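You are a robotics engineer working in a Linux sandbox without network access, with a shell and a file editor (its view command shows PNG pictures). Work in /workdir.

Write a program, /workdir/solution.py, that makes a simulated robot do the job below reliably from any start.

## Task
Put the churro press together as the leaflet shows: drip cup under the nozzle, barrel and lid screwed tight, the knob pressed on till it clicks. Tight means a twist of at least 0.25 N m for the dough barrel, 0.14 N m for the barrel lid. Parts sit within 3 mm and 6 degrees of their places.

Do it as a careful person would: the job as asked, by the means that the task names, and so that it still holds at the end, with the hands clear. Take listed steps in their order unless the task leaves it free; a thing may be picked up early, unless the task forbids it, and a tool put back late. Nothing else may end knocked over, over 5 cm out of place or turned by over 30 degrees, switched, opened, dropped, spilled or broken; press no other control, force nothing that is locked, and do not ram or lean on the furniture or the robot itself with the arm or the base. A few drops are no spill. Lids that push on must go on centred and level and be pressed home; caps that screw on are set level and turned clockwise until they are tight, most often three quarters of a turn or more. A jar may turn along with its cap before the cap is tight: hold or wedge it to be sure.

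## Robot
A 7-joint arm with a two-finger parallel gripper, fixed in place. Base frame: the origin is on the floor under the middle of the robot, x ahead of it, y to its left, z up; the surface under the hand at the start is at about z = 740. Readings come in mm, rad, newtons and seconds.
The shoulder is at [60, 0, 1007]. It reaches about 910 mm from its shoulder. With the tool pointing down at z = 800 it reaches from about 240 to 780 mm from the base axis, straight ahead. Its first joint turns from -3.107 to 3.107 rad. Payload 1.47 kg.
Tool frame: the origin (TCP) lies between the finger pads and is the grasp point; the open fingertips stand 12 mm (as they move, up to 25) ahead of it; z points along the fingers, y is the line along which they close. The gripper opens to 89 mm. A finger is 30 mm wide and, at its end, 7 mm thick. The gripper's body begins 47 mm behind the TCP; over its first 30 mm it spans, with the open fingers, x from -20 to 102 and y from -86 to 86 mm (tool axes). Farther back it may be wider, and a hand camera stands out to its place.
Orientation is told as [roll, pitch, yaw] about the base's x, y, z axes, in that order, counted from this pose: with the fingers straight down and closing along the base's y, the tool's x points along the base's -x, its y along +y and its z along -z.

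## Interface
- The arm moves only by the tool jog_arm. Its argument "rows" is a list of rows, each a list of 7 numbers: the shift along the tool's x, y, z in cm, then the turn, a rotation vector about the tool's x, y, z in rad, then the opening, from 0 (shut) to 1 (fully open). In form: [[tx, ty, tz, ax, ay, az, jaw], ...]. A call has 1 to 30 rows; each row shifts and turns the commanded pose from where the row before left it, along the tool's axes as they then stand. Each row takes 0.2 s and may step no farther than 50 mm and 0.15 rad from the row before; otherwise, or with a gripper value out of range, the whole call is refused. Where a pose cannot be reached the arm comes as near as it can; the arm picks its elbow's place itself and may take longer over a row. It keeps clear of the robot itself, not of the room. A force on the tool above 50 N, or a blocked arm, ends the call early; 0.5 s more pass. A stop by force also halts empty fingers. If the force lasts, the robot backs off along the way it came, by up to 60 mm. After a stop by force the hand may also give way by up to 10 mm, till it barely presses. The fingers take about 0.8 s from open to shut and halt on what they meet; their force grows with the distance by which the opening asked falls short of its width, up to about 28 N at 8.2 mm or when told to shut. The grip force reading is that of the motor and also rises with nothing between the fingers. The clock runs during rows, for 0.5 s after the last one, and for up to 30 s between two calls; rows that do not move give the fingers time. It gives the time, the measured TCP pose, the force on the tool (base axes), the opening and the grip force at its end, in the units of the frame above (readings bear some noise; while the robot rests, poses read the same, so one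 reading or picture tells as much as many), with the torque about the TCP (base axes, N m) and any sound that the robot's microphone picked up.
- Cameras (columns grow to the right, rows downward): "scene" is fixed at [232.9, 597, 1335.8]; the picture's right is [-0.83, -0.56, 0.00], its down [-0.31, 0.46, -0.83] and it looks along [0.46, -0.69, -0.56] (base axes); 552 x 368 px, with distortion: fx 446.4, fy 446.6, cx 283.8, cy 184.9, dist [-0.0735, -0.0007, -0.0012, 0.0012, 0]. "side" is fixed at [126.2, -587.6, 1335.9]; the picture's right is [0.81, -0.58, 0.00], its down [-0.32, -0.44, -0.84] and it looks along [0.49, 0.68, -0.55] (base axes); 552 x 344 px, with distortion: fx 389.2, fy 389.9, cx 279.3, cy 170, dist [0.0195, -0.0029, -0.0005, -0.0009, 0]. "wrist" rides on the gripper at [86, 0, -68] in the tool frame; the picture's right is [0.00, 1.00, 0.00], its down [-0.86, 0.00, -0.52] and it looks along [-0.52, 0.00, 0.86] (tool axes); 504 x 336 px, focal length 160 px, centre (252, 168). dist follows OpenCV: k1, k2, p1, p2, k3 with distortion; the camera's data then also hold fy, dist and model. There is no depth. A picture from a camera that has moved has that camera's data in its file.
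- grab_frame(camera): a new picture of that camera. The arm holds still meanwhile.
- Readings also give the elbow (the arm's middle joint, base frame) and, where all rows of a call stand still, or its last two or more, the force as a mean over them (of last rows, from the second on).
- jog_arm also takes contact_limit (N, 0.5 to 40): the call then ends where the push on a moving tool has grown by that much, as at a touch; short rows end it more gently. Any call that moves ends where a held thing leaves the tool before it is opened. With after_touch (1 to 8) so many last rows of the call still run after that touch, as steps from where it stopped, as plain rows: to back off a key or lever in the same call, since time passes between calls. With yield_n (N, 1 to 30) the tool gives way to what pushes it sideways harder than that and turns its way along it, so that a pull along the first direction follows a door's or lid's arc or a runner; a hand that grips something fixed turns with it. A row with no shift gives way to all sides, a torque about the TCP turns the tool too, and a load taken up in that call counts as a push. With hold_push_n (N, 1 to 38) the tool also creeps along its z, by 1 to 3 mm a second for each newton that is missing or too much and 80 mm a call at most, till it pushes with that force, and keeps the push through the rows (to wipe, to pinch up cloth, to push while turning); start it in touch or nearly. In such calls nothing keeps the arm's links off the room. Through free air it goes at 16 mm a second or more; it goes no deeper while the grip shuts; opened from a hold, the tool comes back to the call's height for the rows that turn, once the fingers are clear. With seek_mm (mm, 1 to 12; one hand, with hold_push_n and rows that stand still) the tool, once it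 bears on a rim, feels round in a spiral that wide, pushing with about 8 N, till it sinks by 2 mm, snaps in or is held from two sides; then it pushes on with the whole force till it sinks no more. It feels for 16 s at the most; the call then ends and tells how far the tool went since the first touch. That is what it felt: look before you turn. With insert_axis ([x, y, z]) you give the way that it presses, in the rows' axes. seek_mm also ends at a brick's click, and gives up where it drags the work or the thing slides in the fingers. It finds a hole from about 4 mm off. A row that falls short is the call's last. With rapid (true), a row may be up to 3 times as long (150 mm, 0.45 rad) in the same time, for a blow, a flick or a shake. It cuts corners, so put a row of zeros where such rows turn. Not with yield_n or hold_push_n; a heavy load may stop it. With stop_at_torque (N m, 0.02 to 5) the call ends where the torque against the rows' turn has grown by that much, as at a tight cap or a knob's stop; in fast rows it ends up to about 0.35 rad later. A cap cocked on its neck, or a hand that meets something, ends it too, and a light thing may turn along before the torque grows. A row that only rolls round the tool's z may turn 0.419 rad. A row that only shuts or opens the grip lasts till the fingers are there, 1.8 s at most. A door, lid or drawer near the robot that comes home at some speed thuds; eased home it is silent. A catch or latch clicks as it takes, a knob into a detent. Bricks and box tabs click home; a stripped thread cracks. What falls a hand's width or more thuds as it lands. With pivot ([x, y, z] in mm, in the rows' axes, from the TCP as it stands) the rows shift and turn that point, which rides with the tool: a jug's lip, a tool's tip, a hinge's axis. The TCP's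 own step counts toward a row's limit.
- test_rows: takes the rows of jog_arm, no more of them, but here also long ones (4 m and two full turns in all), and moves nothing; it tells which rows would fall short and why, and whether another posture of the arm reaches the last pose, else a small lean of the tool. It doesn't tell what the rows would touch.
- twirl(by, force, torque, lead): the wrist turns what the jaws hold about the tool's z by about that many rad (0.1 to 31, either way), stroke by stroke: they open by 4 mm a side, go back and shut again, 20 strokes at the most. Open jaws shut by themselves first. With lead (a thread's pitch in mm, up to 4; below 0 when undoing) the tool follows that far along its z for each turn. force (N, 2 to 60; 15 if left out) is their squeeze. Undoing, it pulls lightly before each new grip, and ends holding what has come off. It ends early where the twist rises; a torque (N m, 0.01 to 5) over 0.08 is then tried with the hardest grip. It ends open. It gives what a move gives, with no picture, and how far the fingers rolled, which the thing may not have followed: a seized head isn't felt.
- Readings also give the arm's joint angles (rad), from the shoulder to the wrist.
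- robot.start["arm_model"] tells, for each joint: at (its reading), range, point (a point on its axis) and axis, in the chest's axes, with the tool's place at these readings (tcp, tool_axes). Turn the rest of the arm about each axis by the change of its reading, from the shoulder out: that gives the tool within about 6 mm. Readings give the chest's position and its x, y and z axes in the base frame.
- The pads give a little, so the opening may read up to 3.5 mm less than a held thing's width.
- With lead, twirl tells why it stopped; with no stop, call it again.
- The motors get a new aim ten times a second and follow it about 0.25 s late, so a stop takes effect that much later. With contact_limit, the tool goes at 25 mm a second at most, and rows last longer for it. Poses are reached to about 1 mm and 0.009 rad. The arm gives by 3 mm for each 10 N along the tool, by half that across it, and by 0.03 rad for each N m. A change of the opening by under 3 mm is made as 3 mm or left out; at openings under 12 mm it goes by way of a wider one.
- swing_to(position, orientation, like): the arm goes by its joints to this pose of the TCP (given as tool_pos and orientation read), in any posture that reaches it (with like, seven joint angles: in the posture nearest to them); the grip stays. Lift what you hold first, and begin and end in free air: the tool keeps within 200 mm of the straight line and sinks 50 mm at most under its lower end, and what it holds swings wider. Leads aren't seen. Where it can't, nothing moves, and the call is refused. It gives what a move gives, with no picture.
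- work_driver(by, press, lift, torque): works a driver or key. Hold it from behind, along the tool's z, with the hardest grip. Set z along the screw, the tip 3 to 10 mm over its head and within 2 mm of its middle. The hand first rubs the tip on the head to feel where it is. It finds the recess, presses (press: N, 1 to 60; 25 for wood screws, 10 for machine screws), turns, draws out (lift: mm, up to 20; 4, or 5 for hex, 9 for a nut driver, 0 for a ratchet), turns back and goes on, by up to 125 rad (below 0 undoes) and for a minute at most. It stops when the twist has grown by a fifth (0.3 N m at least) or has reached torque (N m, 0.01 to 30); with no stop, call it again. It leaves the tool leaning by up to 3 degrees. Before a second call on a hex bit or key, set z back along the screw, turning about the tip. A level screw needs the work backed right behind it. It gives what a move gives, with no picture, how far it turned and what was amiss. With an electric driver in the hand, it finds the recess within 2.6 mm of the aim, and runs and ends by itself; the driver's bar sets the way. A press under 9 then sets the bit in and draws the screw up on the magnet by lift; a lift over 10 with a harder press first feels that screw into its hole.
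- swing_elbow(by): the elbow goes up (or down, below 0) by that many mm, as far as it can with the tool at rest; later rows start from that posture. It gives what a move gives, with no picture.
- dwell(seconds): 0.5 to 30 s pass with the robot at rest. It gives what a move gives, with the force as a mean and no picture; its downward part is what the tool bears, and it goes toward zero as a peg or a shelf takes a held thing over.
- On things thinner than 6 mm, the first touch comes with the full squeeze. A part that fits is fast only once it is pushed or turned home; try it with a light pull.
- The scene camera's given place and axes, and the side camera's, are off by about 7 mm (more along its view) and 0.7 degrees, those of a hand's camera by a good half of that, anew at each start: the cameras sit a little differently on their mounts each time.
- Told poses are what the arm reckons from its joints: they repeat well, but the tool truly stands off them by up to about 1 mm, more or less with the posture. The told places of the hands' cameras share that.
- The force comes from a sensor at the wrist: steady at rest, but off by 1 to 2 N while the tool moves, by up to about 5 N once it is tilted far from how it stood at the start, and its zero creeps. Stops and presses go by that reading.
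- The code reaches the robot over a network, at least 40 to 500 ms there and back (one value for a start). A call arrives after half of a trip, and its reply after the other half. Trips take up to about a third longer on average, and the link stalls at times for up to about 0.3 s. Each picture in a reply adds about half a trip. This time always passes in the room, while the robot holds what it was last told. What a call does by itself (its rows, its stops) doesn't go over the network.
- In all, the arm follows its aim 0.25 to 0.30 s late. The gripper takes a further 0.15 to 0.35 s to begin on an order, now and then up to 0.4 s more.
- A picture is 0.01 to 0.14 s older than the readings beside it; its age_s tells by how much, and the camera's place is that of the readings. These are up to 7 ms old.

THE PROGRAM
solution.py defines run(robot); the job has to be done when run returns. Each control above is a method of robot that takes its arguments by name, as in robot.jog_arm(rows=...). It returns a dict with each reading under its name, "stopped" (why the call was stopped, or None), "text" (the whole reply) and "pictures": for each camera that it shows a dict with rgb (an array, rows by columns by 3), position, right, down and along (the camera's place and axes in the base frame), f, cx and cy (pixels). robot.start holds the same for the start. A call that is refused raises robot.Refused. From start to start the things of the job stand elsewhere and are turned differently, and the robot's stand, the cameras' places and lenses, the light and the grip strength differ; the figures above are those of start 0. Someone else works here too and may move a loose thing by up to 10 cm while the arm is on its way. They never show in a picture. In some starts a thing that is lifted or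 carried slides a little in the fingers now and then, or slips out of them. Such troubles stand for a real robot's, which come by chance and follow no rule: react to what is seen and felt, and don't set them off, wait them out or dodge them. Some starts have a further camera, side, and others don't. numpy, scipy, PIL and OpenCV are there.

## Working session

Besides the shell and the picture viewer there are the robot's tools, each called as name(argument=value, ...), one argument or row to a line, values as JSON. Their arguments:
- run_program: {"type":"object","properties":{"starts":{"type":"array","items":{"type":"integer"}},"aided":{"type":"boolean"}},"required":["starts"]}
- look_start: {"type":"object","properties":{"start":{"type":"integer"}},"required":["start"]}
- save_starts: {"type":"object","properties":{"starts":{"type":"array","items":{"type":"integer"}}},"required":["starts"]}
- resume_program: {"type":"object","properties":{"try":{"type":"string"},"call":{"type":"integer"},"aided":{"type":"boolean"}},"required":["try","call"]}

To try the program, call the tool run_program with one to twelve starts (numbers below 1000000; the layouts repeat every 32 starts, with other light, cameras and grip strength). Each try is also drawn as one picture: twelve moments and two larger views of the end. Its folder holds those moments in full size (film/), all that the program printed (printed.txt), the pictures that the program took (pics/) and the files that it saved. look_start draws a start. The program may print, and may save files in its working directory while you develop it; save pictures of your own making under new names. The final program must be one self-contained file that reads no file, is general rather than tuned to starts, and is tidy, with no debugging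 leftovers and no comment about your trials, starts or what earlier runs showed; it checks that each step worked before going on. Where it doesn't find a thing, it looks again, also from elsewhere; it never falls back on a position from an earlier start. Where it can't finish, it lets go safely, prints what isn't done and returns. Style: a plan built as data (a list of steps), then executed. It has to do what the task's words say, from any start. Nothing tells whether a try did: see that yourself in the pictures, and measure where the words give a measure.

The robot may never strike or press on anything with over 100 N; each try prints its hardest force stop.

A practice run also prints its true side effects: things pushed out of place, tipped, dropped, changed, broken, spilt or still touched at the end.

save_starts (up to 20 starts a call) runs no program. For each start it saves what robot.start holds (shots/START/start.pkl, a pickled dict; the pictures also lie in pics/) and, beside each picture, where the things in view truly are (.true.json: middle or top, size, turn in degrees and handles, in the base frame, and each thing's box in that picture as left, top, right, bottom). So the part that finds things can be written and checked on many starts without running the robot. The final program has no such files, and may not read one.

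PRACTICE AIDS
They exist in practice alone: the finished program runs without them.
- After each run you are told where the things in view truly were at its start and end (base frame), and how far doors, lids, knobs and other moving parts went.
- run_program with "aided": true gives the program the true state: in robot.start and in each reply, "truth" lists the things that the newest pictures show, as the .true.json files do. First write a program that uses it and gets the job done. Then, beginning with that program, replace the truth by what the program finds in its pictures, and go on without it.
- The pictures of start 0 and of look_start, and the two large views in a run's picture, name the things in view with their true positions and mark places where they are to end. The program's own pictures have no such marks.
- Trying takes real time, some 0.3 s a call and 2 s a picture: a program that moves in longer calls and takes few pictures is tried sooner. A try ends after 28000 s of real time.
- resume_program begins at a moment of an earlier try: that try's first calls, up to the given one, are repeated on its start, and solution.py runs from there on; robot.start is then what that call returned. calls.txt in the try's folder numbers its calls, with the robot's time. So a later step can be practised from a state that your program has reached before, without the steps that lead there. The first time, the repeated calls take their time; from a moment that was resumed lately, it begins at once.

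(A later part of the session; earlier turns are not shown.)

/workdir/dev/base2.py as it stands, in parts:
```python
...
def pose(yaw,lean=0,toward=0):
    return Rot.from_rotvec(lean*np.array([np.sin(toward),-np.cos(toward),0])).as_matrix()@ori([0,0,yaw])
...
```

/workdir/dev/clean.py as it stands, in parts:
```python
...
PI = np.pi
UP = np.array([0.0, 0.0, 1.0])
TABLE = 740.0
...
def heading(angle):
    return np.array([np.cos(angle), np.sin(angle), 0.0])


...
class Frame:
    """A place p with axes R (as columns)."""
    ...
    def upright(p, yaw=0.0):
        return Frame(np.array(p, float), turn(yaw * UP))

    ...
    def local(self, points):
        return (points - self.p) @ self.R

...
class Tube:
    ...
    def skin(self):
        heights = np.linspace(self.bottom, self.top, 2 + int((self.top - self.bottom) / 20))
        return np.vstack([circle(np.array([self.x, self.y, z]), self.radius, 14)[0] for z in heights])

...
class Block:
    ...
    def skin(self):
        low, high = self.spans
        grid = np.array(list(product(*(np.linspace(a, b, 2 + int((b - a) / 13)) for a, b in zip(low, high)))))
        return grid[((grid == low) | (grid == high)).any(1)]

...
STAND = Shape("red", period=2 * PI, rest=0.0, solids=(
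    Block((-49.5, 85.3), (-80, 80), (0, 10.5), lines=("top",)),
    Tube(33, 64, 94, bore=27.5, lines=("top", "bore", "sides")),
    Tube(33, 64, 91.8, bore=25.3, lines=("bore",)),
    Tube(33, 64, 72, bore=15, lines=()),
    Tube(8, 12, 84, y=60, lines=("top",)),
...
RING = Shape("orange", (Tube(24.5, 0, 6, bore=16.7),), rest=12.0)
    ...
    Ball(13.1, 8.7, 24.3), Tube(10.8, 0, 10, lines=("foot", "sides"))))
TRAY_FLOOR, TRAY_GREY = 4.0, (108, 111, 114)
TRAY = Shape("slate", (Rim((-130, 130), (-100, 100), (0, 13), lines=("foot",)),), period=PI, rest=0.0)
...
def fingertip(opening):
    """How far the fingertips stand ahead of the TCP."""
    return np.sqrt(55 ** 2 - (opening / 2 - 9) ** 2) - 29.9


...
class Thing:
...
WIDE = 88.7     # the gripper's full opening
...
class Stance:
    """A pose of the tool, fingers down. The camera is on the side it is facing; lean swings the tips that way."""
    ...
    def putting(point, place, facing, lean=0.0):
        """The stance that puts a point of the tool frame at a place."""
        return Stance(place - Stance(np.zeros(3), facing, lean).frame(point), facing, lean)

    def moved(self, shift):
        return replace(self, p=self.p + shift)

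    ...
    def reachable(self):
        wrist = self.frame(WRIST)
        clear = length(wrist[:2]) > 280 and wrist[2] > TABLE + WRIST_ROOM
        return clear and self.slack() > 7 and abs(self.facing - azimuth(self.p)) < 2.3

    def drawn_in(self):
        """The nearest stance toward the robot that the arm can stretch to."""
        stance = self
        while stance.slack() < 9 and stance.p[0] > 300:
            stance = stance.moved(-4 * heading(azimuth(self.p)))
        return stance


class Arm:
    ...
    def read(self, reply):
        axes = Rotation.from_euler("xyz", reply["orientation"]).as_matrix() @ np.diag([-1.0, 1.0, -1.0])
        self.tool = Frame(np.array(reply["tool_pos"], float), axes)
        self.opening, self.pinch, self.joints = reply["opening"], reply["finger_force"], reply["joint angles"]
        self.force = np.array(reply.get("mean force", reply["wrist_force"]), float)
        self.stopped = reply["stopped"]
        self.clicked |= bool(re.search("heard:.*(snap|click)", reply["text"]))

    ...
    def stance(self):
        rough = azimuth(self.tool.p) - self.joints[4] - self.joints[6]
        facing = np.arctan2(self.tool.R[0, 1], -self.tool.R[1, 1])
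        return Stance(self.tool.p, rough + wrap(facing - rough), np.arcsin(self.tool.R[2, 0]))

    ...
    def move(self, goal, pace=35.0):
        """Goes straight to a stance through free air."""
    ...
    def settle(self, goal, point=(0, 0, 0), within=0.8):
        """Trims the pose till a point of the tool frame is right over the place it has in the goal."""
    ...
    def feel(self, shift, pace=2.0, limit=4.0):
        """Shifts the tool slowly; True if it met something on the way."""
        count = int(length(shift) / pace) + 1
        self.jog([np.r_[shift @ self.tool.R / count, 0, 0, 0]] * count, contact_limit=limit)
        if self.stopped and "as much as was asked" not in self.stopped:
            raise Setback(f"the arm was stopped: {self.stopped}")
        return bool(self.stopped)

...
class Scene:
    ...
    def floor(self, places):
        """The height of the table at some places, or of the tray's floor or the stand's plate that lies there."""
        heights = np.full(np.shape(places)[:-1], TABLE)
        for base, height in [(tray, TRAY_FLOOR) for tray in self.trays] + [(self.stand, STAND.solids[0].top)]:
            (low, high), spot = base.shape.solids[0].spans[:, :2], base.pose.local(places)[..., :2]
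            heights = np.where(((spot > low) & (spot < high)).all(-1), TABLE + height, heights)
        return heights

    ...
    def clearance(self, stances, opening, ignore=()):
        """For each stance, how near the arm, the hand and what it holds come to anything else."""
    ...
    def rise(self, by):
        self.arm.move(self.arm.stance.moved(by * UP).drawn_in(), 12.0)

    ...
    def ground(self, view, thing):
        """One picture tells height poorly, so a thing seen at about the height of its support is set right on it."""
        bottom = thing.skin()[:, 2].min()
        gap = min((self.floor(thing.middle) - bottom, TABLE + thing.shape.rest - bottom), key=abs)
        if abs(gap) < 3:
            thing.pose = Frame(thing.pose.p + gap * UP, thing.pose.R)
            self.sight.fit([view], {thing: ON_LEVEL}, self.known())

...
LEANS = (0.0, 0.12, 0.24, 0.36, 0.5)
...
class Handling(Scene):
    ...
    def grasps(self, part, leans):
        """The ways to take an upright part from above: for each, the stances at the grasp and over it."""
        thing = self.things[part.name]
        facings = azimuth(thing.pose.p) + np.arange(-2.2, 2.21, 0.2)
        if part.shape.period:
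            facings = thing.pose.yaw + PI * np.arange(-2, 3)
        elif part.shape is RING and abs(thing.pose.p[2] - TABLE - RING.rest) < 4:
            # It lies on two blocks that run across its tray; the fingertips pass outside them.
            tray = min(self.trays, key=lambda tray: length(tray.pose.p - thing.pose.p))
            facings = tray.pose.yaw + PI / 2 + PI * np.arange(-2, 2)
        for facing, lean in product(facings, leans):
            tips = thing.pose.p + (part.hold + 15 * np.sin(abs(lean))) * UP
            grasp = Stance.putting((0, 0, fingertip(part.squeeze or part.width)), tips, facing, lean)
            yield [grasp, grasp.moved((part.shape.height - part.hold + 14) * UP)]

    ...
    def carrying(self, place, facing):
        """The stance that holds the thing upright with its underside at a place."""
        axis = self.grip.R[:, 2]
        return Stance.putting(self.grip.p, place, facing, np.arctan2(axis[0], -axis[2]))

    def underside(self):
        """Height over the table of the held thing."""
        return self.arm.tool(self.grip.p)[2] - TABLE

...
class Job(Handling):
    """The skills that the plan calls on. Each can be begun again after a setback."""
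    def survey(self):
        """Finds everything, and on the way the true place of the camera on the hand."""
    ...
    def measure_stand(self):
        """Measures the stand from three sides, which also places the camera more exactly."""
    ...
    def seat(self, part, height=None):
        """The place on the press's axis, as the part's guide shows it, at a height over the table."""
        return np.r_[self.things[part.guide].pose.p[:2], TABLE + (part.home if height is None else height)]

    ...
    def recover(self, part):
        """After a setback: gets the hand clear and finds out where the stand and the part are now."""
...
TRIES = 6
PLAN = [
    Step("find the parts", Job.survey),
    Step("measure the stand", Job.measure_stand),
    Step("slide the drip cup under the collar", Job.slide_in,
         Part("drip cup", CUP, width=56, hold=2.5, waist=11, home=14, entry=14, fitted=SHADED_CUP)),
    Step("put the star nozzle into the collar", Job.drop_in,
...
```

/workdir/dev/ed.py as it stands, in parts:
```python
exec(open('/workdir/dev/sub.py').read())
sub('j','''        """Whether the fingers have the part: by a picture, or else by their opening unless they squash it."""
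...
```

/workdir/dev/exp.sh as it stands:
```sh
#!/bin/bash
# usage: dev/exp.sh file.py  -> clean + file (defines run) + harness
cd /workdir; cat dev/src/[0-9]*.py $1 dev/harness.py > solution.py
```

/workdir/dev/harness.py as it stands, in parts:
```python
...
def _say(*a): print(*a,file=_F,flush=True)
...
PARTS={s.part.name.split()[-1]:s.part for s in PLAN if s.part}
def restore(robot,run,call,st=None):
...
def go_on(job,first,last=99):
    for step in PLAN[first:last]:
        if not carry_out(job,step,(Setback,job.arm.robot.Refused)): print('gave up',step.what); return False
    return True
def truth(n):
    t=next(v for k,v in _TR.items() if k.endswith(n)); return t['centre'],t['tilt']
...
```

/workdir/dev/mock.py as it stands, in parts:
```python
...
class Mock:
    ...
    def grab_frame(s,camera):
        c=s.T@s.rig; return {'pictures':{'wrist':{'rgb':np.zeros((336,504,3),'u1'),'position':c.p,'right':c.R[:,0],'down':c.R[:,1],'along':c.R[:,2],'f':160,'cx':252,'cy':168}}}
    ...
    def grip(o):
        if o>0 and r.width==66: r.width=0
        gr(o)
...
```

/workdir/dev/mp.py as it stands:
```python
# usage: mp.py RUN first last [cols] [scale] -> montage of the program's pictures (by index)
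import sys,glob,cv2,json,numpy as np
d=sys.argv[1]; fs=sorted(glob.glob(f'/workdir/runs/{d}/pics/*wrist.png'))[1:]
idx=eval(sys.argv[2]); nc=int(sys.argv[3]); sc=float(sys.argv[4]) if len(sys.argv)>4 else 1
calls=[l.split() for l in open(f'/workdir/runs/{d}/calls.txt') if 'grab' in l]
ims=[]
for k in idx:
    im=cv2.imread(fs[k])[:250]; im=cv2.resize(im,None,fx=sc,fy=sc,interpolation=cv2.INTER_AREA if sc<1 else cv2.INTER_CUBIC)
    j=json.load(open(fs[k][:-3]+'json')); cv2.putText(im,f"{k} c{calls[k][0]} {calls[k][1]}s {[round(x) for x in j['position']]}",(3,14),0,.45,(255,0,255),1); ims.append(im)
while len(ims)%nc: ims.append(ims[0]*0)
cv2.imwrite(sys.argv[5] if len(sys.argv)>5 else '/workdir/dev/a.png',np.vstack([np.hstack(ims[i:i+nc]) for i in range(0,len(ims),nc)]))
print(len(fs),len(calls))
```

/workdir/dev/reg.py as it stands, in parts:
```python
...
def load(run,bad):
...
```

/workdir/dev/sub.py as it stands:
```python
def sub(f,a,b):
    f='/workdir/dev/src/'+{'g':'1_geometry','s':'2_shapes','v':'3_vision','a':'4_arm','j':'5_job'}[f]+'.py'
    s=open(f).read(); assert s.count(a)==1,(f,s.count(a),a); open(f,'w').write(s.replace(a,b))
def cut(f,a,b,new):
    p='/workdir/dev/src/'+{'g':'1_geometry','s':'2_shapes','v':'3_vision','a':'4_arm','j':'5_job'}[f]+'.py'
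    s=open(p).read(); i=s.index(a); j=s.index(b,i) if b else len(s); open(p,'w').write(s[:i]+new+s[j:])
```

View /workdir/runs/079_start815/film.png

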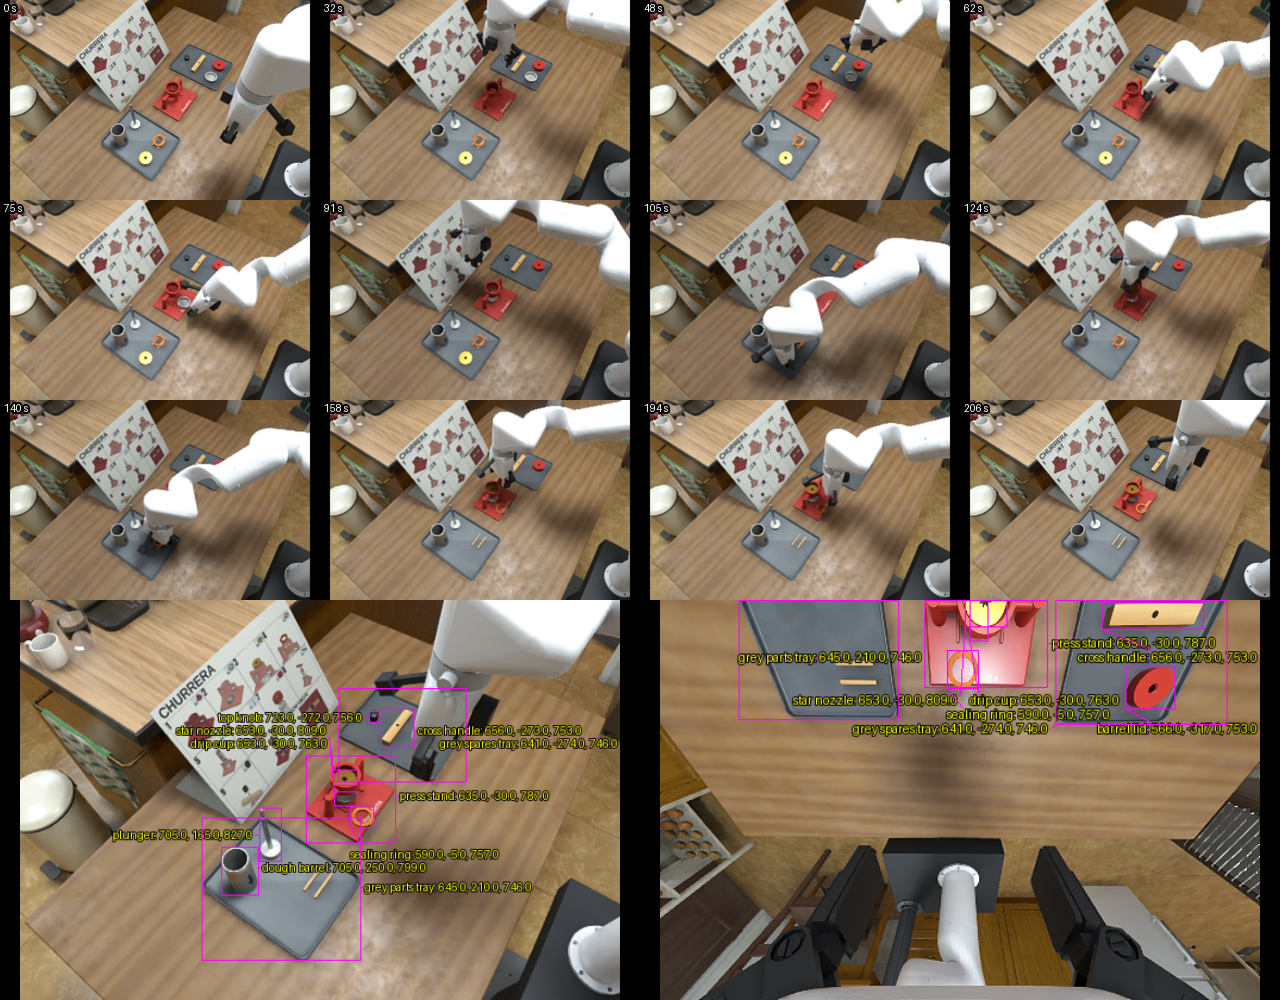

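```bash
cd /workdir; cat dev/lib.py | head -30; cat > dev/plate.py <<'E'
import sys; exec(open('/workdir/dev/clean.py').read())
class R: 
    start={'orientation':[0,0,0],'tool_pos':[500,0,1000],'opening':88,'finger_force':0,'joint angles':[0]*7,'wrist_force':[0,0,0],'stopped':None,'text':'','pictures':{'wrist':{'position':[0,0,0],'right':[1,0,0],'down':[0,1,0],'along':[0,0,1]}}}
j=Job(R,[s.part for s in PLAN if s.part]); P=PLAN[4].part
j.stand.pose=Frame.upright((653,-30,TABLE),PI); j.trays=[Thing('tray',TRAY,Frame.upright((645,y,TABLE),PI/2)) for y in (210,-274)]
ring=j.things[P.name]
for z in (10.5,12,13,14,15):
    ring.pose=Frame.upright((590,-5,TABLE+z),0)
    G=list(j.grasps(P,LEANS)); best=max(j.clearance(g,58,[ring]).min() for g in G if all(s.reachable() for s in g))
    print(z,len(G),round(best,1))
E
python dev/plate.py; grep -n "solids\[0\].top\|\.floor(" dev/src/*.py; python dev/mp.py 079_start815 'range(18,30)' 3 0.85
```

```text
import glob,pickle,time,json,sys,os
for f in sorted(glob.glob('/workdir/dev/src/[0-9]*.py')): exec(compile(open(f).read(),f,'exec'))
np.set_printoptions(suppress=True,precision=2,linewidth=170)
SH={'press stand':STAND,'drip cup':CUP,'star nozzle':NOZZLE,'sealing ring':RING,'plunger':PLUNGER,'cross handle':HANDLE,'dough barrel':BARREL,'barrel lid':LID,'top knob':KNOB}
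def toolof(st): return Frame(np.array(st['tool_pos'],float),Rotation.from_euler('xyz',st['orientation']).as_matrix()@np.diag([-1.,1,-1]))
def views_of(run):
    S=[s for s in pickle.load(open(f'/workdir/runs/{run}/shots.pkl','rb')) if 'wrist' in s['pictures']]
    V=[]; st=pickle.load(open(f'/workdir/shots/{run.split("start")[1]}/start.pkl','rb')); rig=toolof(st).inverse()@camera_frame(st['pictures']['wrist'])
    for s in S:
        v=View(s['pictures']['wrist'],rig,s['state']['opening']); v.raw=s['pictures']['wrist']['rgb']; v.truth=s.get('truth'); V.append(v)
    return V
def true_things(truth):
    out={}
    for t in truth:
        if t['name'] not in SH: continue
        sh=SH[t['name']]; c=np.array(t['centre'],float); yaw=np.radians(t['yaw']); c[2]=t['foot_top_z'][0]
        if sh is STAND: yaw-=PI/2; c-=18*heading(yaw)
        out[t['name']]=Thing(t['name'],sh,Frame.upright(c,yaw))
    return out
def overlay(sight,v,things,box=None,sc=3,others=None):
    im=cv2.resize(v.raw[...,::-1],None,fx=sc,fy=sc,interpolation=cv2.INTER_CUBIC)
    for t in things:
        pts,n,found,trust,off=sight.match(v,t,others or things,1.2)
        for q,w,o in zip((v.pixels(sight.camera(v),t.pose(pts))+.5)*sc-.5,trust,off):
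            cv2.circle(im,(int(q[0]*16),int(q[1]*16)),16,(0,255,0) if w>.5 and abs(o)<.6 else (255,0,255),-1,cv2.LINE_AA,4)
    if box: im=im[int(box[1]*sc):int(box[3]*sc),int(box[0]*sc):int(box[2]*sc)]
    return im
def tile(ims,nc,path='/workdir/dev/a.png'):
    ims=list(ims)
    while len(ims)%nc: ims.append(ims[0]*0)
10.5 20 2.1
12 20 3.6
13 20 4.6
14 20 5.6
15 20 6.6
dev/src/5_job.py:66:        for base, height in [(tray, TRAY_FLOOR) for tray in self.trays] + [(self.stand, STAND.solids[0].top)]:
dev/src/5_job.py:75:        sunk = (skin[:, 2] - self.floor(skin)).min()
dev/src/5_job.py:76:        return min(*gaps, sunk if sunk > -3 else np.quantile(skin[:, 2] - self.floor(skin), 0.1))
dev/src/5_job.py:259:        gap = min((self.floor(thing.middle) - bottom, TABLE + thing.shape.rest - bottom), key=abs)
dev/src/5_job.py:512:                lowest = min(grasp.frame(hand)[:, 2].min() - self.floor(waist), after.frame(hand)[:, 2].min() - bottom,
33 33
```

View /workdir/dev/a.png

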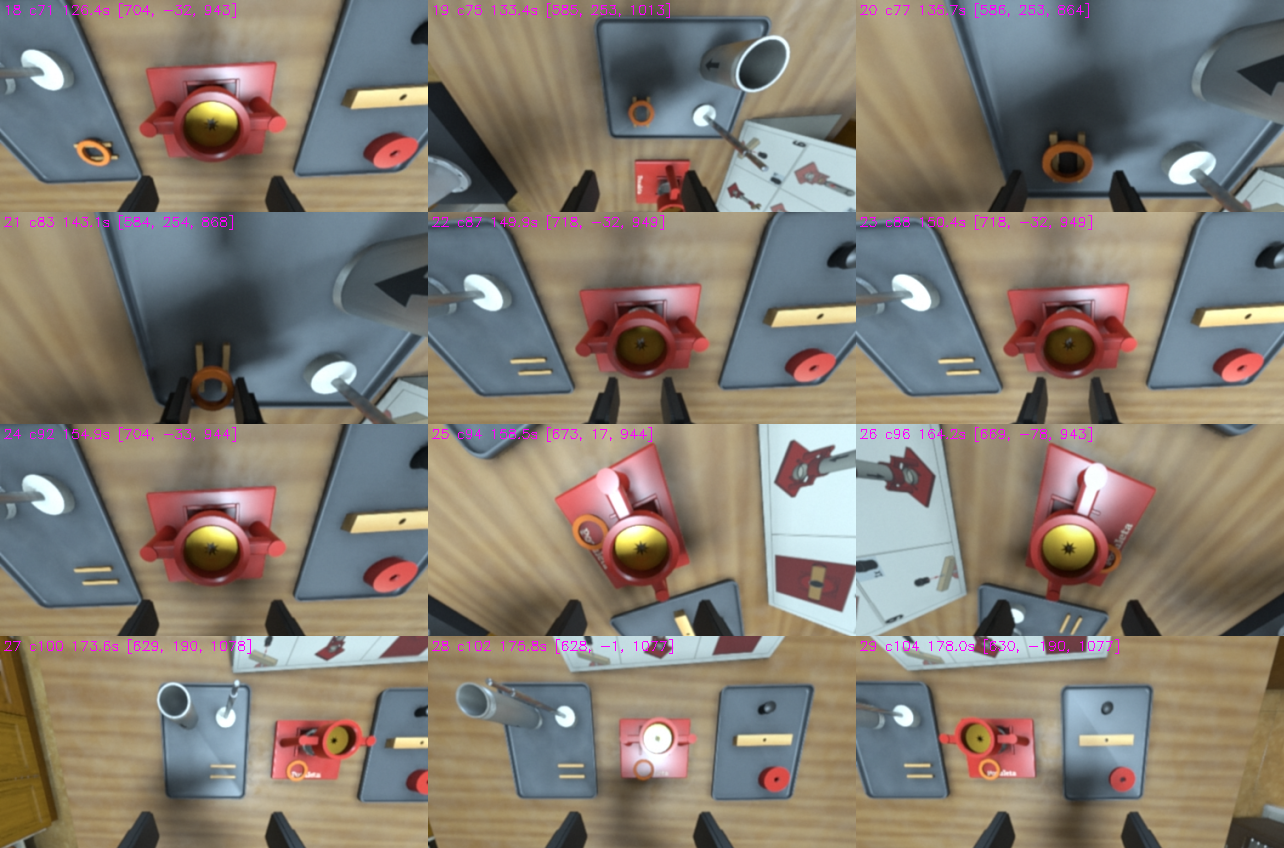

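```bash
cd /workdir; sed -i 's/TABLE),PI\/2)) for y/TABLE),0)) for y/' dev/plate.py; echo before; python dev/plate.py
python - <<'E'
exec(open('dev/sub.py').read())
sub('j',"[(self.stand, STAND.solids[0].top)]","[(self.stand, PLATE_TOP)]")
sub('s',"TRAY_FLOOR, TRAY_GREY = 4.0, (108, 111, 114)","PLATE_TOP, TRAY_FLOOR, TRAY_GREY = 14.0, 4.0, (108, 111, 114)")
sub('j',"elif part.shape is RING and abs(thing.pose.p[2] - TABLE - RING.rest) < 4:","elif part.shape is RING and 4 < thing.pose.p[2] - self.floor(thing.pose.p) < 12:")
E
dev/build.sh >/dev/null; echo after; python dev/plate.py; grep -n "def distance" -A8 dev/src/1_geometry.py | head -60
```

```text
before
10.5 20 -3.9
12 20 -3.9
13 20 -3.9
14 20 -3.9
15 20 -3.6
after
10.5 115 2.1
12 115 3.6
13 115 4.6
14 115 5.6
15 115 6.6
126:    def distance(self, points):
127-        radial = length(points[..., :2] - (self.x, self.y)) - self.radius
128-        axial = np.maximum(self.bottom - points[..., 2], points[..., 2] - self.top)
129-        return np.hypot(np.maximum(radial, 0), np.maximum(axial, 0)) + np.minimum(np.maximum(radial, axial), 0)
130-
131-    def skin(self):
132-        heights = np.linspace(self.bottom, self.top, 2 + int((self.top - self.bottom) / 20))
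133-        return np.vstack([circle(np.array([self.x, self.y, z]), self.radius, 14)[0] for z in heights])
134-
--
203:    def distance(self, points):
204-        low, high = self.spans
205-        out = np.maximum(low - points, points - high)
206-        return length(np.maximum(out, 0)) + np.minimum(out.max(-1), 0)
207-
208-    def skin(self):
209-        low, high = self.spans
210-        grid = np.array(list(product(*(np.linspace(a, b, 2 + int((b - a) / 13)) for a, b in zip(low, high)))))
211-        return grid[((grid == low) | (grid == high)).any(1)]
--
231:    def distance(self, points):
232-        low, high = self.spans
233-        inside = np.minimum(points - low, high - points)[..., :2].min(-1)
234-        return np.maximum(super().distance(points), inside - self.WALL)
235-
236-
237-@dataclass(frozen=True)
238-class Mapped:
239-    """A solid as it looks when it is turned or squashed by a matrix, then shifted."""
```

```bash
cd /workdir; cat > dev/e11.py <<'E'
def run(robot):
    robot.start=dict(robot.start); robot.start['pictures']=robot.grab_frame(camera='wrist')['pictures']
    robot.start.update({k:v for k,v in robot.dwell(seconds=.5).items() if k!='pictures'})
    j=Job(robot,PARTS.values()); j.arm.jaw=WIDE; j.rise(90)
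    done=[PLAN[2].part,PLAN[3].part]; j.mounted=[j.things[p.name] for p in done]; keep=j.mounted
    j.survey()
    for p in done: j.things[p.name].shape=p.fitted or p.shape; j.things[p.name].pose=Frame.upright(j.seat(p),0)
    j.measure_stand(); j.things['sealing ring'].pose=None
    ok=go_on(j,4,5); robot.grab_frame(camera='wrist'); print(ok,truth('ring'))
E
dev/exp.sh dev/e11.py
cat > dev/e12.py <<'E'
import os,json
def run(robot):
    c=json.load(open('/workdir/dev/e12.json')); j=restore(robot,c['run'],c['call']); a=j.arm
    k=[s.part and s.part.name for s in PLAN].index(j.held.name); P=PLAN[k].part; rng=np.random.default_rng()
    r,ang=rng.uniform(*c['r']),rng.uniform(*c['ang'])*rng.choice([-1,1]); place=j.stand.pose(r*heading(ang)); place[2]=TABLE+j.underside()+3
    j.rise(4); a.move(j.carrying(place,a.stance.facing).drawn_in(),10.); a.grip(a.opening+14)
    robot.dwell(seconds=1); robot.grab_frame(camera='wrist'); c0=robot.n; _say('@@@@ dropped',r,ang)
    try: j.recover(P)
    except Setback as e: print('recover:',e)
    fell=truth(P.name); print(P.name,'fell to',np.round(j.stand.pose.local(np.array(fell[0]))),'tilt',fell[1])
    globals().update(TRIES=c.get("tries",4)); ok=go_on(j,k,k+1); robot.grab_frame(camera='wrist'); t=truth(P.name); print('  ',ok,np.round(np.array(t[0])-j.seat(P,0)),t[1],robot.n-c0,'calls')
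E
grep -n "== present\|== insert\|== let_go" -A0 runs/060_start606/log.txt | head -40; python - <<'E'
import pickle
S=pickle.load(open('/workdir/runs/060_start606/states.pkl','rb')); import itertools
for h,g in itertools.groupby(sorted(S),key=lambda k:S[k]['held']):
    g=list(g); 
    if h: print(h,g[0],g[-1])
E
```

```text
60:== let_go 
--
82:== present star nozzle
--
114:== let_go 
--
122:== present sealing ring
--
152:== let_go 
--
160:== present dough barrel
--
190:== insert dough barrel
--
195:== let_go 
--
206:== present plunger
--
233:== insert plunger
--
237:== let_go 
--
245:== present barrel lid
--
272:== insert barrel lid
--
279:== let_go 
--
290:== present cross handle
--
319:== insert cross handle
--
323:== let_go 
--
331:== present top knob
--
362:== insert top knob
--
365:== let_go 
drip cup 22 31
star nozzle 57 66
sealing ring 80 89
dough barrel 104 116
plunger 133 144
barrel lid 156 169
cross handle 186 198
top knob 212 226
```

resume_program(
  try="079_start815",
  call=96,
  aided=true,
)

```text
start 815: the program ran to its end; ended at 556 s after 234 calls; force stops 2, the hardest at 50 N; side effects: none; picture: runs/080_start815/film.png
truly, at the start (base frame, mm): press stand middle [635.0, -30.0, 787.0], turned -90.0 degrees; drip cup middle [565.0, -230.0, 753.0], turned -89.0 degrees; star nozzle middle [585.0, 255.0, 753.0], turned -90.0 degrees; sealing ring middle [585.0, 168.0, 755.0], turned -90.0 degrees; plunger middle [705.0, 165.0, 827.0], turned -90.0 degrees; cross handle middle [656.0, -273.0, 753.0], turned -89.0 degrees; dough barrel middle [705.0, 250.0, 799.0], turned -90.0 degrees; barrel lid middle [566.0, -317.0, 753.0], turned -89.0 degrees; top knob middle [723.0, -272.0, 756.0], turned -89.0 degrees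; grey parts tray middle [645.0, 210.0, 746.0], turned -90.0 degrees
truly, at the end (base frame, mm): press stand middle [636.0, -30.0, 787.0], turned -90.0 degrees; drip cup middle [653.0, -30.0, 763.0], turned -35.0 degrees; star nozzle middle [653.0, -30.0, 809.0], turned -152.0 degrees; sealing ring middle [600.0, -8.0, 757.0], turned -68.0 degrees; plunger middle [705.0, 165.0, 827.0], turned -90.0 degrees; cross handle middle [656.0, -273.0, 753.0], turned -89.0 degrees; dough barrel middle [705.0, 250.0, 799.0], turned -90.0 degrees; barrel lid middle [566.0, -317.0, 753.0], turned -89.0 degrees; top knob middle [723.0, -272.0, 756.0], turned -89.0 degrees; grey parts tray middle [645.0, 210.0, 746.0], turned -90.0 degrees; grey spares tray middle [641.0, -274.0, 746.0], turned -89.0 degrees; churro press leaflet middle [908.0, -53.0, 873.0], turned -86.0 degrees
While trying to lay the sealing ring on the nozzle: the arm was stopped: stopped in row 2: the force on the tool passed its limit at 50 N (the readings are from after the stop); the commanded pose is now the measured one
While trying to lay the sealing ring on the nozzle: the arm was stopped: stopped in row 3: the held thing left the tool; the commanded pose is now the measured one
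While trying to lay the sealing ring on the nozzle: the arm was stopped: stopped in row 3: the held thing left the tool; the commanded pose is now the measured one
While trying to lay the sealing ring on the nozzle: the arm was stopped: stopped in row 3: the held thing left the tool; the commanded pose is now the measured one
While trying to lay the sealing ring on the nozzle: the sealing ring did not come up with the hand
While trying to lay the sealing ring on the nozzle: the sealing ring did not come up with the hand
gave up lay the sealing ring on the nozzle
False ([600.0, -8.0, 757.0], 180)
calls 234 pics 81 cpu 67
```

```bash
cd /workdir; md5sum solution.py dev/final_078.py; n=$(grep -n "== take sealing" runs/080_start815/log.txt | head -1 | cut -d: -f1); tail -n +$((n-8)) runs/080_start815/log.txt | grep -v "confirm \(press\|plunger\|dough\|cross\|barrel\|top\)" | sed "s/\['stops so far.*//; s/; the commanded pose.*//" | cut -c1-230 | head -75
```

```text
9cfc6f754f108e73a880b85ac411db88  solution.py
16cf470f333d0de32b7ba5c24b959ebb  dev/final_078.py
#28 PIC 10
#29 jog_7  t228.8 [563.7, -4.1, 840.0] [0.005, 0.0, 3.138] F[0.2, -0.1, 0.3] o88.9 g0.0  
#30 PIC 11
#31 jog_9  t231.6 [492.7, 6.2, 840.5] [0.002, 0.005, -2.204] F[0.4, -0.2, 0.1] o88.9 g0.2  
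#32 jog_9  t234.0 [580.4, 18.9, 839.1] [-0.007, 0.005, -1.246] F[0.2, -0.2, 0.2] o88.9 g0.1  
#33 jog_2  t235.1 [581.1, 18.8, 839.7] [0.005, -0.002, -1.248] F[0.3, -0.3, 0.3] o88.9 g0.1  
#34 PIC 12
     study sealing ring ok 0.51/0.54 [589.4  -5.2 753.9] y-0.0 tilt0.0 d[ 0.7 -0.3 -0.5] err[-0.6 -0.2 -0.1] true[590.0, -5.0, 757.0] y-67 tilt180
== take sealing ring
#35 jog_9  t240.5 [502.0, 5.3, 839.6] [-0.002, 0.117, -2.206] F[0.3, -0.2, 0.2] o88.9 g0.0  
#36 jog_9  t243.0 [584.4, -4.5, 840.2] [-0.002, 0.241, 3.133] F[0.2, 0.0, 0.3] o88.9 g0.1  
#37 jog_2  t244.5 [582.8, -5.1, 801.0] [-0.002, 0.241, 3.135] F[0.1, 0.1, 0.3] o70.7 g0.1  
#38 PIC 13
     confirm sealing ring ok 0.52/0.60 [588.6  -5.2 752.8] y-0.0 tilt0.0 d[-0.8 -0.  -1.1] err[-1.4 -0.2 -1.2] true[590.0, -5.0, 757.0] y-67 tilt180
#39 jog_6 {'contact_limit': 5.0} t246.7 [583.6, -5.0, 779.4] [-0.002, 0.241, 3.133] F[0.3, -0.1, 0.3] o70.7 g0.0  
#40 jog_2  t247.8 [581.8, -4.7, 778.4] [-0.002, 0.241, 3.135] F[0.3, 0.1, 0.3] o70.7 g0.1  
#41 jog_1  t249.8 [583.0, -5.0, 783.3] [0.002, 0.244, 3.131] F[-1.78, -0.13, 6.14] o42.9 g15.9  
#42 jog_4  t250.8 [583.0, -4.7, 785.2] [0.002, 0.244, 3.131] F[0.2, -0.1, 0.5] o39.3 g0.1 stopped in row 2: the force on the tool passed its limit at 50 N (the readings are from after the stop)
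!!!! SETBACK the arm was stopped: stopped in row 2: the force on the tool passed its limit at 50 N (the readings are from after the stop)
== recover sealing ring
#43 PIC 14
     confirm sealing ring ok 0.23/0.74 0.27/0.68 0.28/0.65 0.01/0.00 0.00/0.00 0.16/0.38 [586.   -4.4 747. ] y-0.5 tilt0.2 d[-1.4  0.  -5.4] err[-5.9  0.6 -7. ] true[592.0, -5.0, 757.0] y-67 tilt180
#44 jog_4  t252.7 [582.4, -4.7, 813.8] [0.002, 0.244, 3.131] F[0.2, 0.0, 0.3] o37.2 g0.1  
== measure_stand 
#45 PIC 15
     confirm sealing ring FAILED 0.03/0.22 0.09/0.25 0.09/0.25 0.12/0.33 0.13/0.33 0.04/0.23 [586.1  -4.5 777. ] y-0.5 tilt0.1 d[0. 0. 0.] err[-5.9  0.6 23. ] true[592.0, -5.0, 757.0] y-67 tilt180
== put_down 
#46 jog_4  t254.8 [582.8, -4.8, 840.6] [-0.005, 0.241, 3.129] F[0.3, -0.1, 0.1] o37.2 g0.0  
#47 jog_6  t256.7 [466.2, -99.8, 840.3] [0.0, 0.246, 2.904] F[0.2, 0.2, 0.2] o37.2 g0.0  
#48 jog_2  t257.7 [466.6, -99.6, 840.4] [0.0, 0.246, 2.904] F[0.3, 0.1, 0.2] o37.2 g0.0  
#49 PIC 16
     confirm sealing ring FAILED 0.04/0.14 0.04/0.14 0.04/0.13 0.03/0.13 0.02/0.13 0.02/0.16 [ 470.3 -100.3  803.8] y-13.6 tilt0.1 d[0. 0. 0.] err[-121.7  -95.3   49.8] true[592.0, -5.0, 757.0] y-67 tilt180
#50 jog_12 {'contact_limit': 8.0} t261.4 [466.5, -98.2, 782.6] [0.0, 0.246, 2.904] F[0.4, 0.4, 0.6] o37.2 g0.2  
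#51 jog_9 {'contact_limit': 3.0} t263.8 [466.4, -98.6, 772.1] [0.0, 0.246, 2.902] F[0.1, -0.2, 0.6] o37.2 g0.1  
== let_go 
#52 jog_1  t265.1 [466.5, -98.6, 772.2] [0.0, 0.246, 2.904] F[0.17, -0.21, 0.56] o53.3 g0.2  
#53 jog_4  t266.6 [466.8, -98.7, 802.0] [0.0, 0.246, 2.904] F[0.3, -0.1, 0.4] o53.3 g0.0  
== present sealing ring
== pick sealing ring
== examine sealing ring
#54 jog_13  t270.0 [469.1, -74.7, 820.6] [0.002, 0.002, 1.602] F[0.4, -0.2, 0.3] o88.9 g0.1  
#55 PIC 17
#56 jog_12  t273.4 [446.1, -93.6, 820.6] [-0.003, 0.002, 2.901] F[0.4, -0.1, 0.2] o88.9 g0.1  
#57 PIC 18
#58 jog_12  t276.7 [458.1, -121.2, 820.4] [-0.002, 0.002, -2.079] F[0.3, 0.0, 0.0] o88.9 g0.0  
#59 PIC 19
     study sealing ring FAILED 0.03/0.05 [469.4 -98.3 730.9] y-118.9 tilt0.0 d[-0.6  1.1 -4.5] err[-122.6  -93.3  -23.1] true[592.0, -5.0, 757.0] y-67 tilt180
== find 
#60 jog_5  t279.8 [457.6, -120.7, 984.6] [0.0, 0.002, -2.079] F[0.4, -0.3, 0.5] o88.9 g0.1  
#61 jog_11  t282.7 [570.6, -190.1, 985.3] [0.007, 0.335, -3.138] F[0.2, 0.0, 0.2] o88.9 g0.0  
#62 jog_2  t283.8 [569.9, -189.8, 985.5] [0.002, 0.344, -3.138] F[0.3, 0.0, 0.2] o88.9 g0.0  
#63 PIC 20
#64 jog_6  t286.1 [570.4, 0.3, 985.2] [-0.007, 0.34, 3.136] F[0.1, -0.1, 0.3] o88.9 g0.0  
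#65 PIC 21
#66 jog_6  t288.2 [569.4, 190.8, 985.1] [0.006, 0.339, -3.138] F[0.4, 0.1, 0.6] o88.9 g0.0  
#67 PIC 22
     search sealing ring ok 0.59/0.51 0.11/0.17 0.07/0.10 0.15/0.20 [591.4  -5.  754.3] y-2.1 tilt0.0  err[-0.6 -0.   0.3] true[592.0, -5.0, 757.0] y-67 tilt180
== examine sealing ring
#68 jog_8  t293.4 [572.6, 10.5, 984.4] [-0.005, -0.002, 2.428] F[0.4, -0.4, 0.1] o88.9 g0.1  
#69 jog_5  t295.0 [572.1, 11.6, 839.8] [0.004, -0.002, 2.436] F[0.5, -0.3, 0.3] o88.9 g0.1  
#70 PIC 23
#71 jog_7  t297.4 [566.7, -4.4, 840.0] [0.002, 0.0, 3.13] F[0.3, -0.4, 0.2] o88.9 g0.1  
#72 PIC 24
#73 jog_12  t300.8 [584.5, -29.4, 900.5] [0.0, 0.0, -1.845] F[0.4, -0.3, 0.2] o88.9 g0.1  
#74 PIC 25
     study sealing ring ok 0.51/0.51 [592.   -5.3 753.4] y0.0 tilt0.0 d[ 0.7 -0.3 -0.9] err[ 0.  -0.3 -0.6] true[592.0, -5.0, 757.0] y-67 tilt180
== take sealing ring
#75 jog_13  t305.9 [586.2, -6.0, 944.6] [-0.002, 0.239, 3.129] F[0.1, -0.1, 0.2] o70.7 g0.0  
#76 PIC 26
     confirm sealing ring ok 0.44/0.47 [591.5  -5.3 753.2] y0.0 tilt0.0 d[-0.5  0.  -0.2] err[-0.5 -0.3 -0.8] true[592.0, -5.0, 757.0] y-67 tilt180
#77 jog_5  t309.0 [585.3, -4.5, 799.9] [-0.002, 0.239, 3.131] F[0.3, 0.1, 0.3] o70.7 g0.1  
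#78 PIC 27
     confirm sealing ring ok 0.51/0.69 [590.7  -5.  752.3] y0.0 tilt0.0 d[-0.9  0.3 -1. ] err[-1.3 -0.  -1.7] true[592.0, -5.0, 757.0] y-67 tilt180
#79 jog_2  t310.4 [585.4, -4.6, 800.2] [-0.002, 0.239, 3.131] F[0.3, 0.1, 0.5] o70.7 g0.1  
#80 jog_6 {'contact_limit': 5.0} t312.2 [584.9, -4.7, 778.4] [-0.002, 0.239, 3.131] F[0.4, 0.1, 0.4] o70.7 g0.1  
```

```bash
cd /workdir; python - <<'E'
exec(open('dev/sub.py').read())
sub('j',"""        bottom = thing.skin()[:, 2].min()
        gap = min((self.floor(thing.middle) - bottom, TABLE + thing.shape.rest - bottom), key=abs)
""","""        gap = self.floor(thing.middle) - thing.skin()[:, 2].min()
        gap = min((gap, gap + thing.shape.rest - TRAY_FLOOR), key=abs)
""")
E
cat > dev/e13.py <<'E'
import json
def run(robot):
    c=json.load(open('/workdir/dev/e13.json')); j=restore(robot,'080_start815',37); a=j.arm; P=PARTS['ring']
    def ring():
        robot.grab_frame(camera='wrist'); return np.array(truth('ring')[0]),truth('ring')[1]
    for n,(lean,s,up) in enumerate(c['trials']):
        p,tl=ring(); floor=754. if p[0]>560 else 740.
        # s: how far from the fingers' middle, toward their low corner, the ring's middle lies
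        g=Stance.putting((-s,0,fingertip(P.squeeze)),np.r_[p[:2],floor+up+(15-s)*np.sin(lean)],0.,lean)
        a.jaw=62; a.move(g.moved(22*UP),15.); a.settle(g.moved(22*UP)); a.feel(-21*UP,4.,5.); a.settle(g); a.grip(P.squeeze); o,f,F=a.opening,a.pinch,a.force[2]
        try:
            a.move(g.moved(50*UP),12.)
            tgt=Stance.putting((-s,0,fingertip(P.squeeze)),np.array([470.,-20+40*(n%2),740+up+(15-s)*np.sin(lean)+50]),0.,lean)
            a.move(tgt,30.); q,t=ring(); ok=q[2]>770
            a.feel(-49*UP,4.,5.)
        except Setback as e: ok=str(e)[-70:-40]; q,t=ring()
        print(lean,s,up,'floor',floor,'o',o,'pinch',f,'Fz',F,'held',ok,q,t)
        a.grip(62); a.move(a.stance.moved(25*UP),12.)
E
echo '{"trials":[[0.24,6,0.6],[0.24,8,0.6],[0,0,0.6],[0,0,1.5],[0,0,2.5],[0.12,0,0.6],[0.12,4,0.6],[0.24,3,0.6],[0.24,6,1.5],[0.36,6,0.6],[0.36,9,0.6],[0.5,9,0.6],[0.24,0,0.6]]}' > dev/e13.json; dev/exp.sh dev/e13.py; sed -n 128,136p runs/080_start815/calls.txt
```

```text
128 234.0 s jog_arm
129 235.1 s jog_arm
130 235.2 s grab_frame
131 240.5 s jog_arm
132 243.0 s jog_arm
133 244.5 s jog_arm
134 244.7 s grab_frame
135 246.7 s jog_arm
136 247.8 s jog_arm
```

resume_program(
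  try="080_start815",
  call=133,
  aided=true,
)

```text
start 815: the program ran to its end; ended at 284 s after 32 calls; force stops 2, the hardest at 59 N; side effects: churro stand is still touched; picture: runs/081_start815/film.png
truly, at the start (base frame, mm): press stand middle [635.0, -30.0, 787.0], turned -90.0 degrees; drip cup middle [565.0, -230.0, 753.0], turned -89.0 degrees; star nozzle middle [585.0, 255.0, 753.0], turned -90.0 degrees; sealing ring middle [585.0, 168.0, 755.0], turned -90.0 degrees; plunger middle [705.0, 165.0, 827.0], turned -90.0 degrees; cross handle middle [656.0, -273.0, 753.0], turned -89.0 degrees; dough barrel middle [705.0, 250.0, 799.0], turned -90.0 degrees; barrel lid middle [566.0, -317.0, 753.0], turned -89.0 degrees; top knob middle [723.0, -272.0, 756.0], turned -89.0 degrees; grey parts tray middle [645.0, 210.0, 746.0], turned -90.0 degrees
truly, at the end (base frame, mm): press stand middle [636.0, -30.0, 787.0], turned -90.0 degrees; drip cup middle [653.0, -30.0, 763.0], turned -35.0 degrees; star nozzle middle [653.0, -30.0, 809.0], turned -152.0 degrees; sealing ring middle [593.0, -4.0, 757.0], turned -67.0 degrees; plunger middle [705.0, 165.0, 827.0], turned -90.0 degrees; cross handle middle [656.0, -273.0, 753.0], turned -89.0 degrees; dough barrel middle [705.0, 250.0, 799.0], turned -90.0 degrees; barrel lid middle [566.0, -317.0, 753.0], turned -89.0 degrees; top knob middle [723.0, -272.0, 756.0], turned -89.0 degrees; grey parts tray middle [645.0, 210.0, 746.0], turned -90.0 degrees; grey spares tray middle [641.0, -274.0, 746.0], turned -89.0 degrees; churro press leaflet middle [908.0, -53.0, 873.0], turned -86.0 degrees
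0.24 6 0.6 floor 754.0 o 36.4 pinch 0.5 Fz 2.8 held False [591.  -4. 757.] 180
0.24 8 0.6 floor 754.0 o 42.4 pinch 15.6 Fz 5.14 held e held thing left the tool; th [593.  -4. 757.] 180
    ~~~~^^^
  File "solution.py", line 1927, in run
    a.jaw=62; a.move(g.moved(22*UP),15.); a.settle(g.moved(22*UP)); a.feel(-21*UP,4.,5.); a.settle(g); a.grip(P.squeeze); o,f,F=a.opening,a.pinch,a.force[2]
                                                                                          ~~~~~~~~^^^
  File "solution.py", line 851, in settle
    raise Setback(f"the arm was stopped: {self.stopped}")
<run_path>.Setback: the arm was stopped: stopped in row 2: the force on the tool passed its limit at 59 N (the readings are from after the stop); the commanded pose is now the measured one

calls 32 pics 6 cpu 0
```

```bash
cd /workdir; sed "s/; the commanded pose.*'stops/ stops/" runs/081_start815/log.txt | cut -c1-200 | head -36; python - <<'E'
import json,glob
d=json.load(open(glob.glob('/workdir/shots/0/pics/*wrist.true.json')[0])); d=d if isinstance(d,list) else d.get('things',d)
print([t for t in d if 'stand' in t['name']])
E
```

```text
#1 PIC 0
#2 PIC 1
#3 jog_2  t246.1 [590.2, -5.0, 804.6] [-0.002, 0.241, 3.133] F[-0.1, 0.0, 0.4] o61.9 g0.2  
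#4 jog_6 {'contact_limit': 5.0} t248.0 [590.8, -5.3, 783.4] [-0.002, 0.241, 3.135] F[0.3, 0.2, 0.5] o61.9 g0.1  
#5 jog_2  t249.0 [589.9, -4.8, 781.2] [-0.002, 0.241, 3.135] F[0.5, 0.1, 0.4] o61.9 g0.0  
#6 jog_1  t250.4 [590.1, -4.7, 786.9] [-0.002, 0.241, 3.135] F[-0.72, -0.16, 2.8] o36.4 g0.5 stopped in row 1: the force on the tool passed its limit at 50 N (the readings are from after the stop) sto
#7 jog_5  t252.1 [590.6, -5.1, 830.5] [-0.002, 0.243, 3.135] F[0.2, 0.1, 0.2] o35.9 g0.1  ['stops so far: 1, the hardest at 50 N']
#8 jog_6  t254.0 [469.7, -20.5, 818.1] [0.004, 0.237, -3.139] F[0.4, 0.0, 0.2] o35.9 g0.1  ['stops so far: 1, the hardest at 50 N']
#9 PIC 2
#10 jog_13 {'contact_limit': 5.0} t257.5 [470.1, -20.4, 768.4] [0.004, 0.237, -3.138] F[0.3, -0.1, 0.2] o35.9 g0.1  ['stops so far: 1, the hardest at 50 N']
#11 jog_1  t258.9 [470.1, -20.5, 768.4] [0.004, 0.237, -3.138] F[0.29, -0.05, 0.31] o61.9 g0.1  ['stops so far: 1, the hardest at 50 N']
#12 jog_4  t260.4 [470.2, -20.8, 793.3] [0.004, 0.237, -3.139] F[0.1, 0.0, 0.1] o61.9 g0.0  ['stops so far: 1, the hardest at 50 N']
#13 PIC 3
#14 jog_10  t263.3 [592.1, -3.3, 804.2] [0.0, 0.245, -3.138] F[0.0, 0.1, 0.4] o61.9 g0.2  ['stops so far: 1, the hardest at 50 N']
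#15 jog_2  t264.4 [592.6, -4.0, 804.0] [-0.002, 0.245, -3.138] F[0.1, 0.0, 0.5] o61.9 g0.2  ['stops so far: 1, the hardest at 50 N']
#16 jog_6 {'contact_limit': 5.0} t266.2 [593.4, -3.7, 782.7] [-0.002, 0.245, -3.138] F[0.4, 0.0, 0.4] o61.9 g0.1  ['stops so far: 1, the hardest at 50 N']
#17 jog_2  t267.3 [593.1, -3.7, 783.0] [0.0, 0.245, -3.138] F[0.3, -0.1, 0.5] o61.9 g0.0  ['stops so far: 1, the hardest at 50 N']
#18 jog_2  t268.3 [593.0, -3.4, 781.8] [0.0, 0.245, -3.138] F[0.1, 0.1, 0.6] o61.9 g0.0  ['stops so far: 1, the hardest at 50 N']
#19 jog_1  t270.4 [593.6, -4.4, 785.6] [-0.004, 0.242, -3.14] F[-1.42, 0.13, 5.14] o42.4 g15.6  ['stops so far: 1, the hardest at 50 N']
#20 jog_5  t271.5 [592.5, -4.2, 801.3] [-0.002, 0.242, -3.14] F[0.4, -0.2, 0.2] o27.6 g0.0 stopped in row 2: the held thing left the tool stops so far: 1, the hardest at 50 N']
!!!! SETBACK the arm was stopped: stopped in row 2: the held thing left the tool; the commanded pose is now the measured one
#21 PIC 4
#22 jog_1  t272.8 [592.7, -4.2, 801.3] [-0.002, 0.242, -3.14] F[0.23, 0.1, 0.31] o61.9 g0.0  ['stops so far: 1, the hardest at 50 N']
#23 jog_4  t274.2 [591.8, -3.6, 826.1] [-0.002, 0.242, -3.14] F[0.3, 0.1, 0.2] o61.9 g0.1  ['stops so far: 1, the hardest at 50 N']
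#24 PIC 5
#25 jog_4  t275.9 [593.0, -5.0, 801.2] [0.002, 0.002, -3.138] F[0.3, -0.2, 0.1] o61.9 g0.1  ['stops so far: 1, the hardest at 50 N']
#26 jog_2  t277.0 [594.1, -4.5, 801.1] [0.002, 0.004, -3.138] F[0.4, -0.3, 0.0] o61.9 g0.0  ['stops so far: 1, the hardest at 50 N']
#27 jog_2  t278.1 [593.1, -3.8, 801.0] [0.003, 0.004, -3.138] F[0.4, -0.3, 0.2] o61.9 g0.1  ['stops so far: 1, the hardest at 50 N']
#28 jog_6 {'contact_limit': 5.0} t280.0 [592.6, -3.6, 786.9] [0.004, 0.005, -3.138] F[-0.8, 0.0, 1.3] o61.9 g0.1 stopped in row 6: the force on the tool changed by as much as was asked stops so far: 1
#29 jog_2  t281.0 [594.1, -4.3, 786.1] [0.014, 0.031, -3.138] F[-8.1, 0.6, 13.3] o61.9 g0.0  ['stops so far: 1, the hardest at 50 N']
#30 jog_2  t282.1 [594.3, -4.1, 786.1] [0.012, 0.03, 3.137] F[-14.5, -0.4, 26.4] o61.9 g0.0  ['stops so far: 1, the hardest at 50 N']
#31 jog_2  t283.2 [594.3, -4.0, 786.1] [0.01, 0.03, 3.137] F[-20.4, 0.4, 38.6] o61.9 g0.0  ['stops so far: 1, the hardest at 50 N']
#32 jog_2  t284.2 [595.7, -4.6, 785.9] [0.017, 0.044, 3.134] F[0.1, -0.6, 0.7] o61.9 g0.0 stopped in row 2: the force on the tool passed its limit at 59 N (the readings are from after the stop) stops 
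!!!! SETBACK the arm was stopped: stopped in row 2: the force on the tool passed its limit at 59 N (the readings are from after the stop); the commanded pose is now the measured one
Traceback (most recent call last):
  File "solution.py", line 2028, in run
[{'name': 'press stand', 'centre': [635.0, -30.0, 787.0], 'size': [160.0, 135.0, 94.0], 'yaw': -90.0, 'tilt': 0, 'foot_top_z': [740.0, 834.0], 'box': [250, 177, 308, 233]}]
```

```bash
cd /workdir; cat > dev/e13.py <<'E'
import json
def run(robot):
    c=json.load(open('/workdir/dev/e13.json')); j=restore(robot,'060_start606',86); a=j.arm; P=PARTS['ring']
    def ring():
        robot.grab_frame(camera='wrist'); return np.array(truth('ring')[0]),truth('ring')[1]
    a.move(j.carrying(np.array([470.,-20,870]),0.),20.); a.move(j.carrying(np.array([470.,-20,745]),0.),20.); a.grip(62); a.move(a.stance.moved(25*UP),12.)
    for n,(lean,s,up,sq) in enumerate(c['trials']):
        p,tl=ring(); floor=740.
        g=Stance.putting((-s,0,fingertip(sq)),np.r_[p[:2],floor+up+(15-s)*np.sin(lean)],0.,lean)
        a.jaw=62; a.move(g.moved(22*UP),15.); a.settle(g.moved(22*UP)); a.feel(-22*UP,4.,5.); a.settle(g); z0=a.tool.p[2]; a.grip(sq); o,f,F,z1=a.opening,a.pinch,a.force[2],a.tool.p[2]; st=a.stopped
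        try:
            a.move(g.moved(50*UP),12.)
            tgt=Stance.putting((-s,0,fingertip(sq)),np.array([470.,-20+40*(n%2),740+up+(15-s)*np.sin(lean)+50]),0.,lean)
            a.move(tgt,30.); q,t=ring(); ok=q[2]>770
            a.feel(-46*UP,4.,5.)
        except Setback as e: ok=str(e)[-70:-40]; q,t=ring()
        print(lean,s,up,sq,f'z {z0-g.p[2]:.1f} {z1-g.p[2]:.1f}','o',o,'pinch',f,'Fz',F,bool(st),'held',ok,q[2],t)
        a.grip(62); a.move(a.stance.moved(25*UP),12.)
E
echo '{"trials":[[0,0,-0.7,37.5],[0,0,0,37.5],[0,0,0.6,37.5],[0,0,1.2,37.5],[0,0,2,37.5],[0,0,0.6,41],[0,0,1.5,41],[0.06,0,0,37.5],[0.12,0,0,37.5],[0.12,5,0,37.5],[0.12,5,0,41],[0.24,6,0,42],[0.24,10,0,42]]}' > dev/e13.json; dev/exp.sh dev/e13.py
```

```text
(no output)
```

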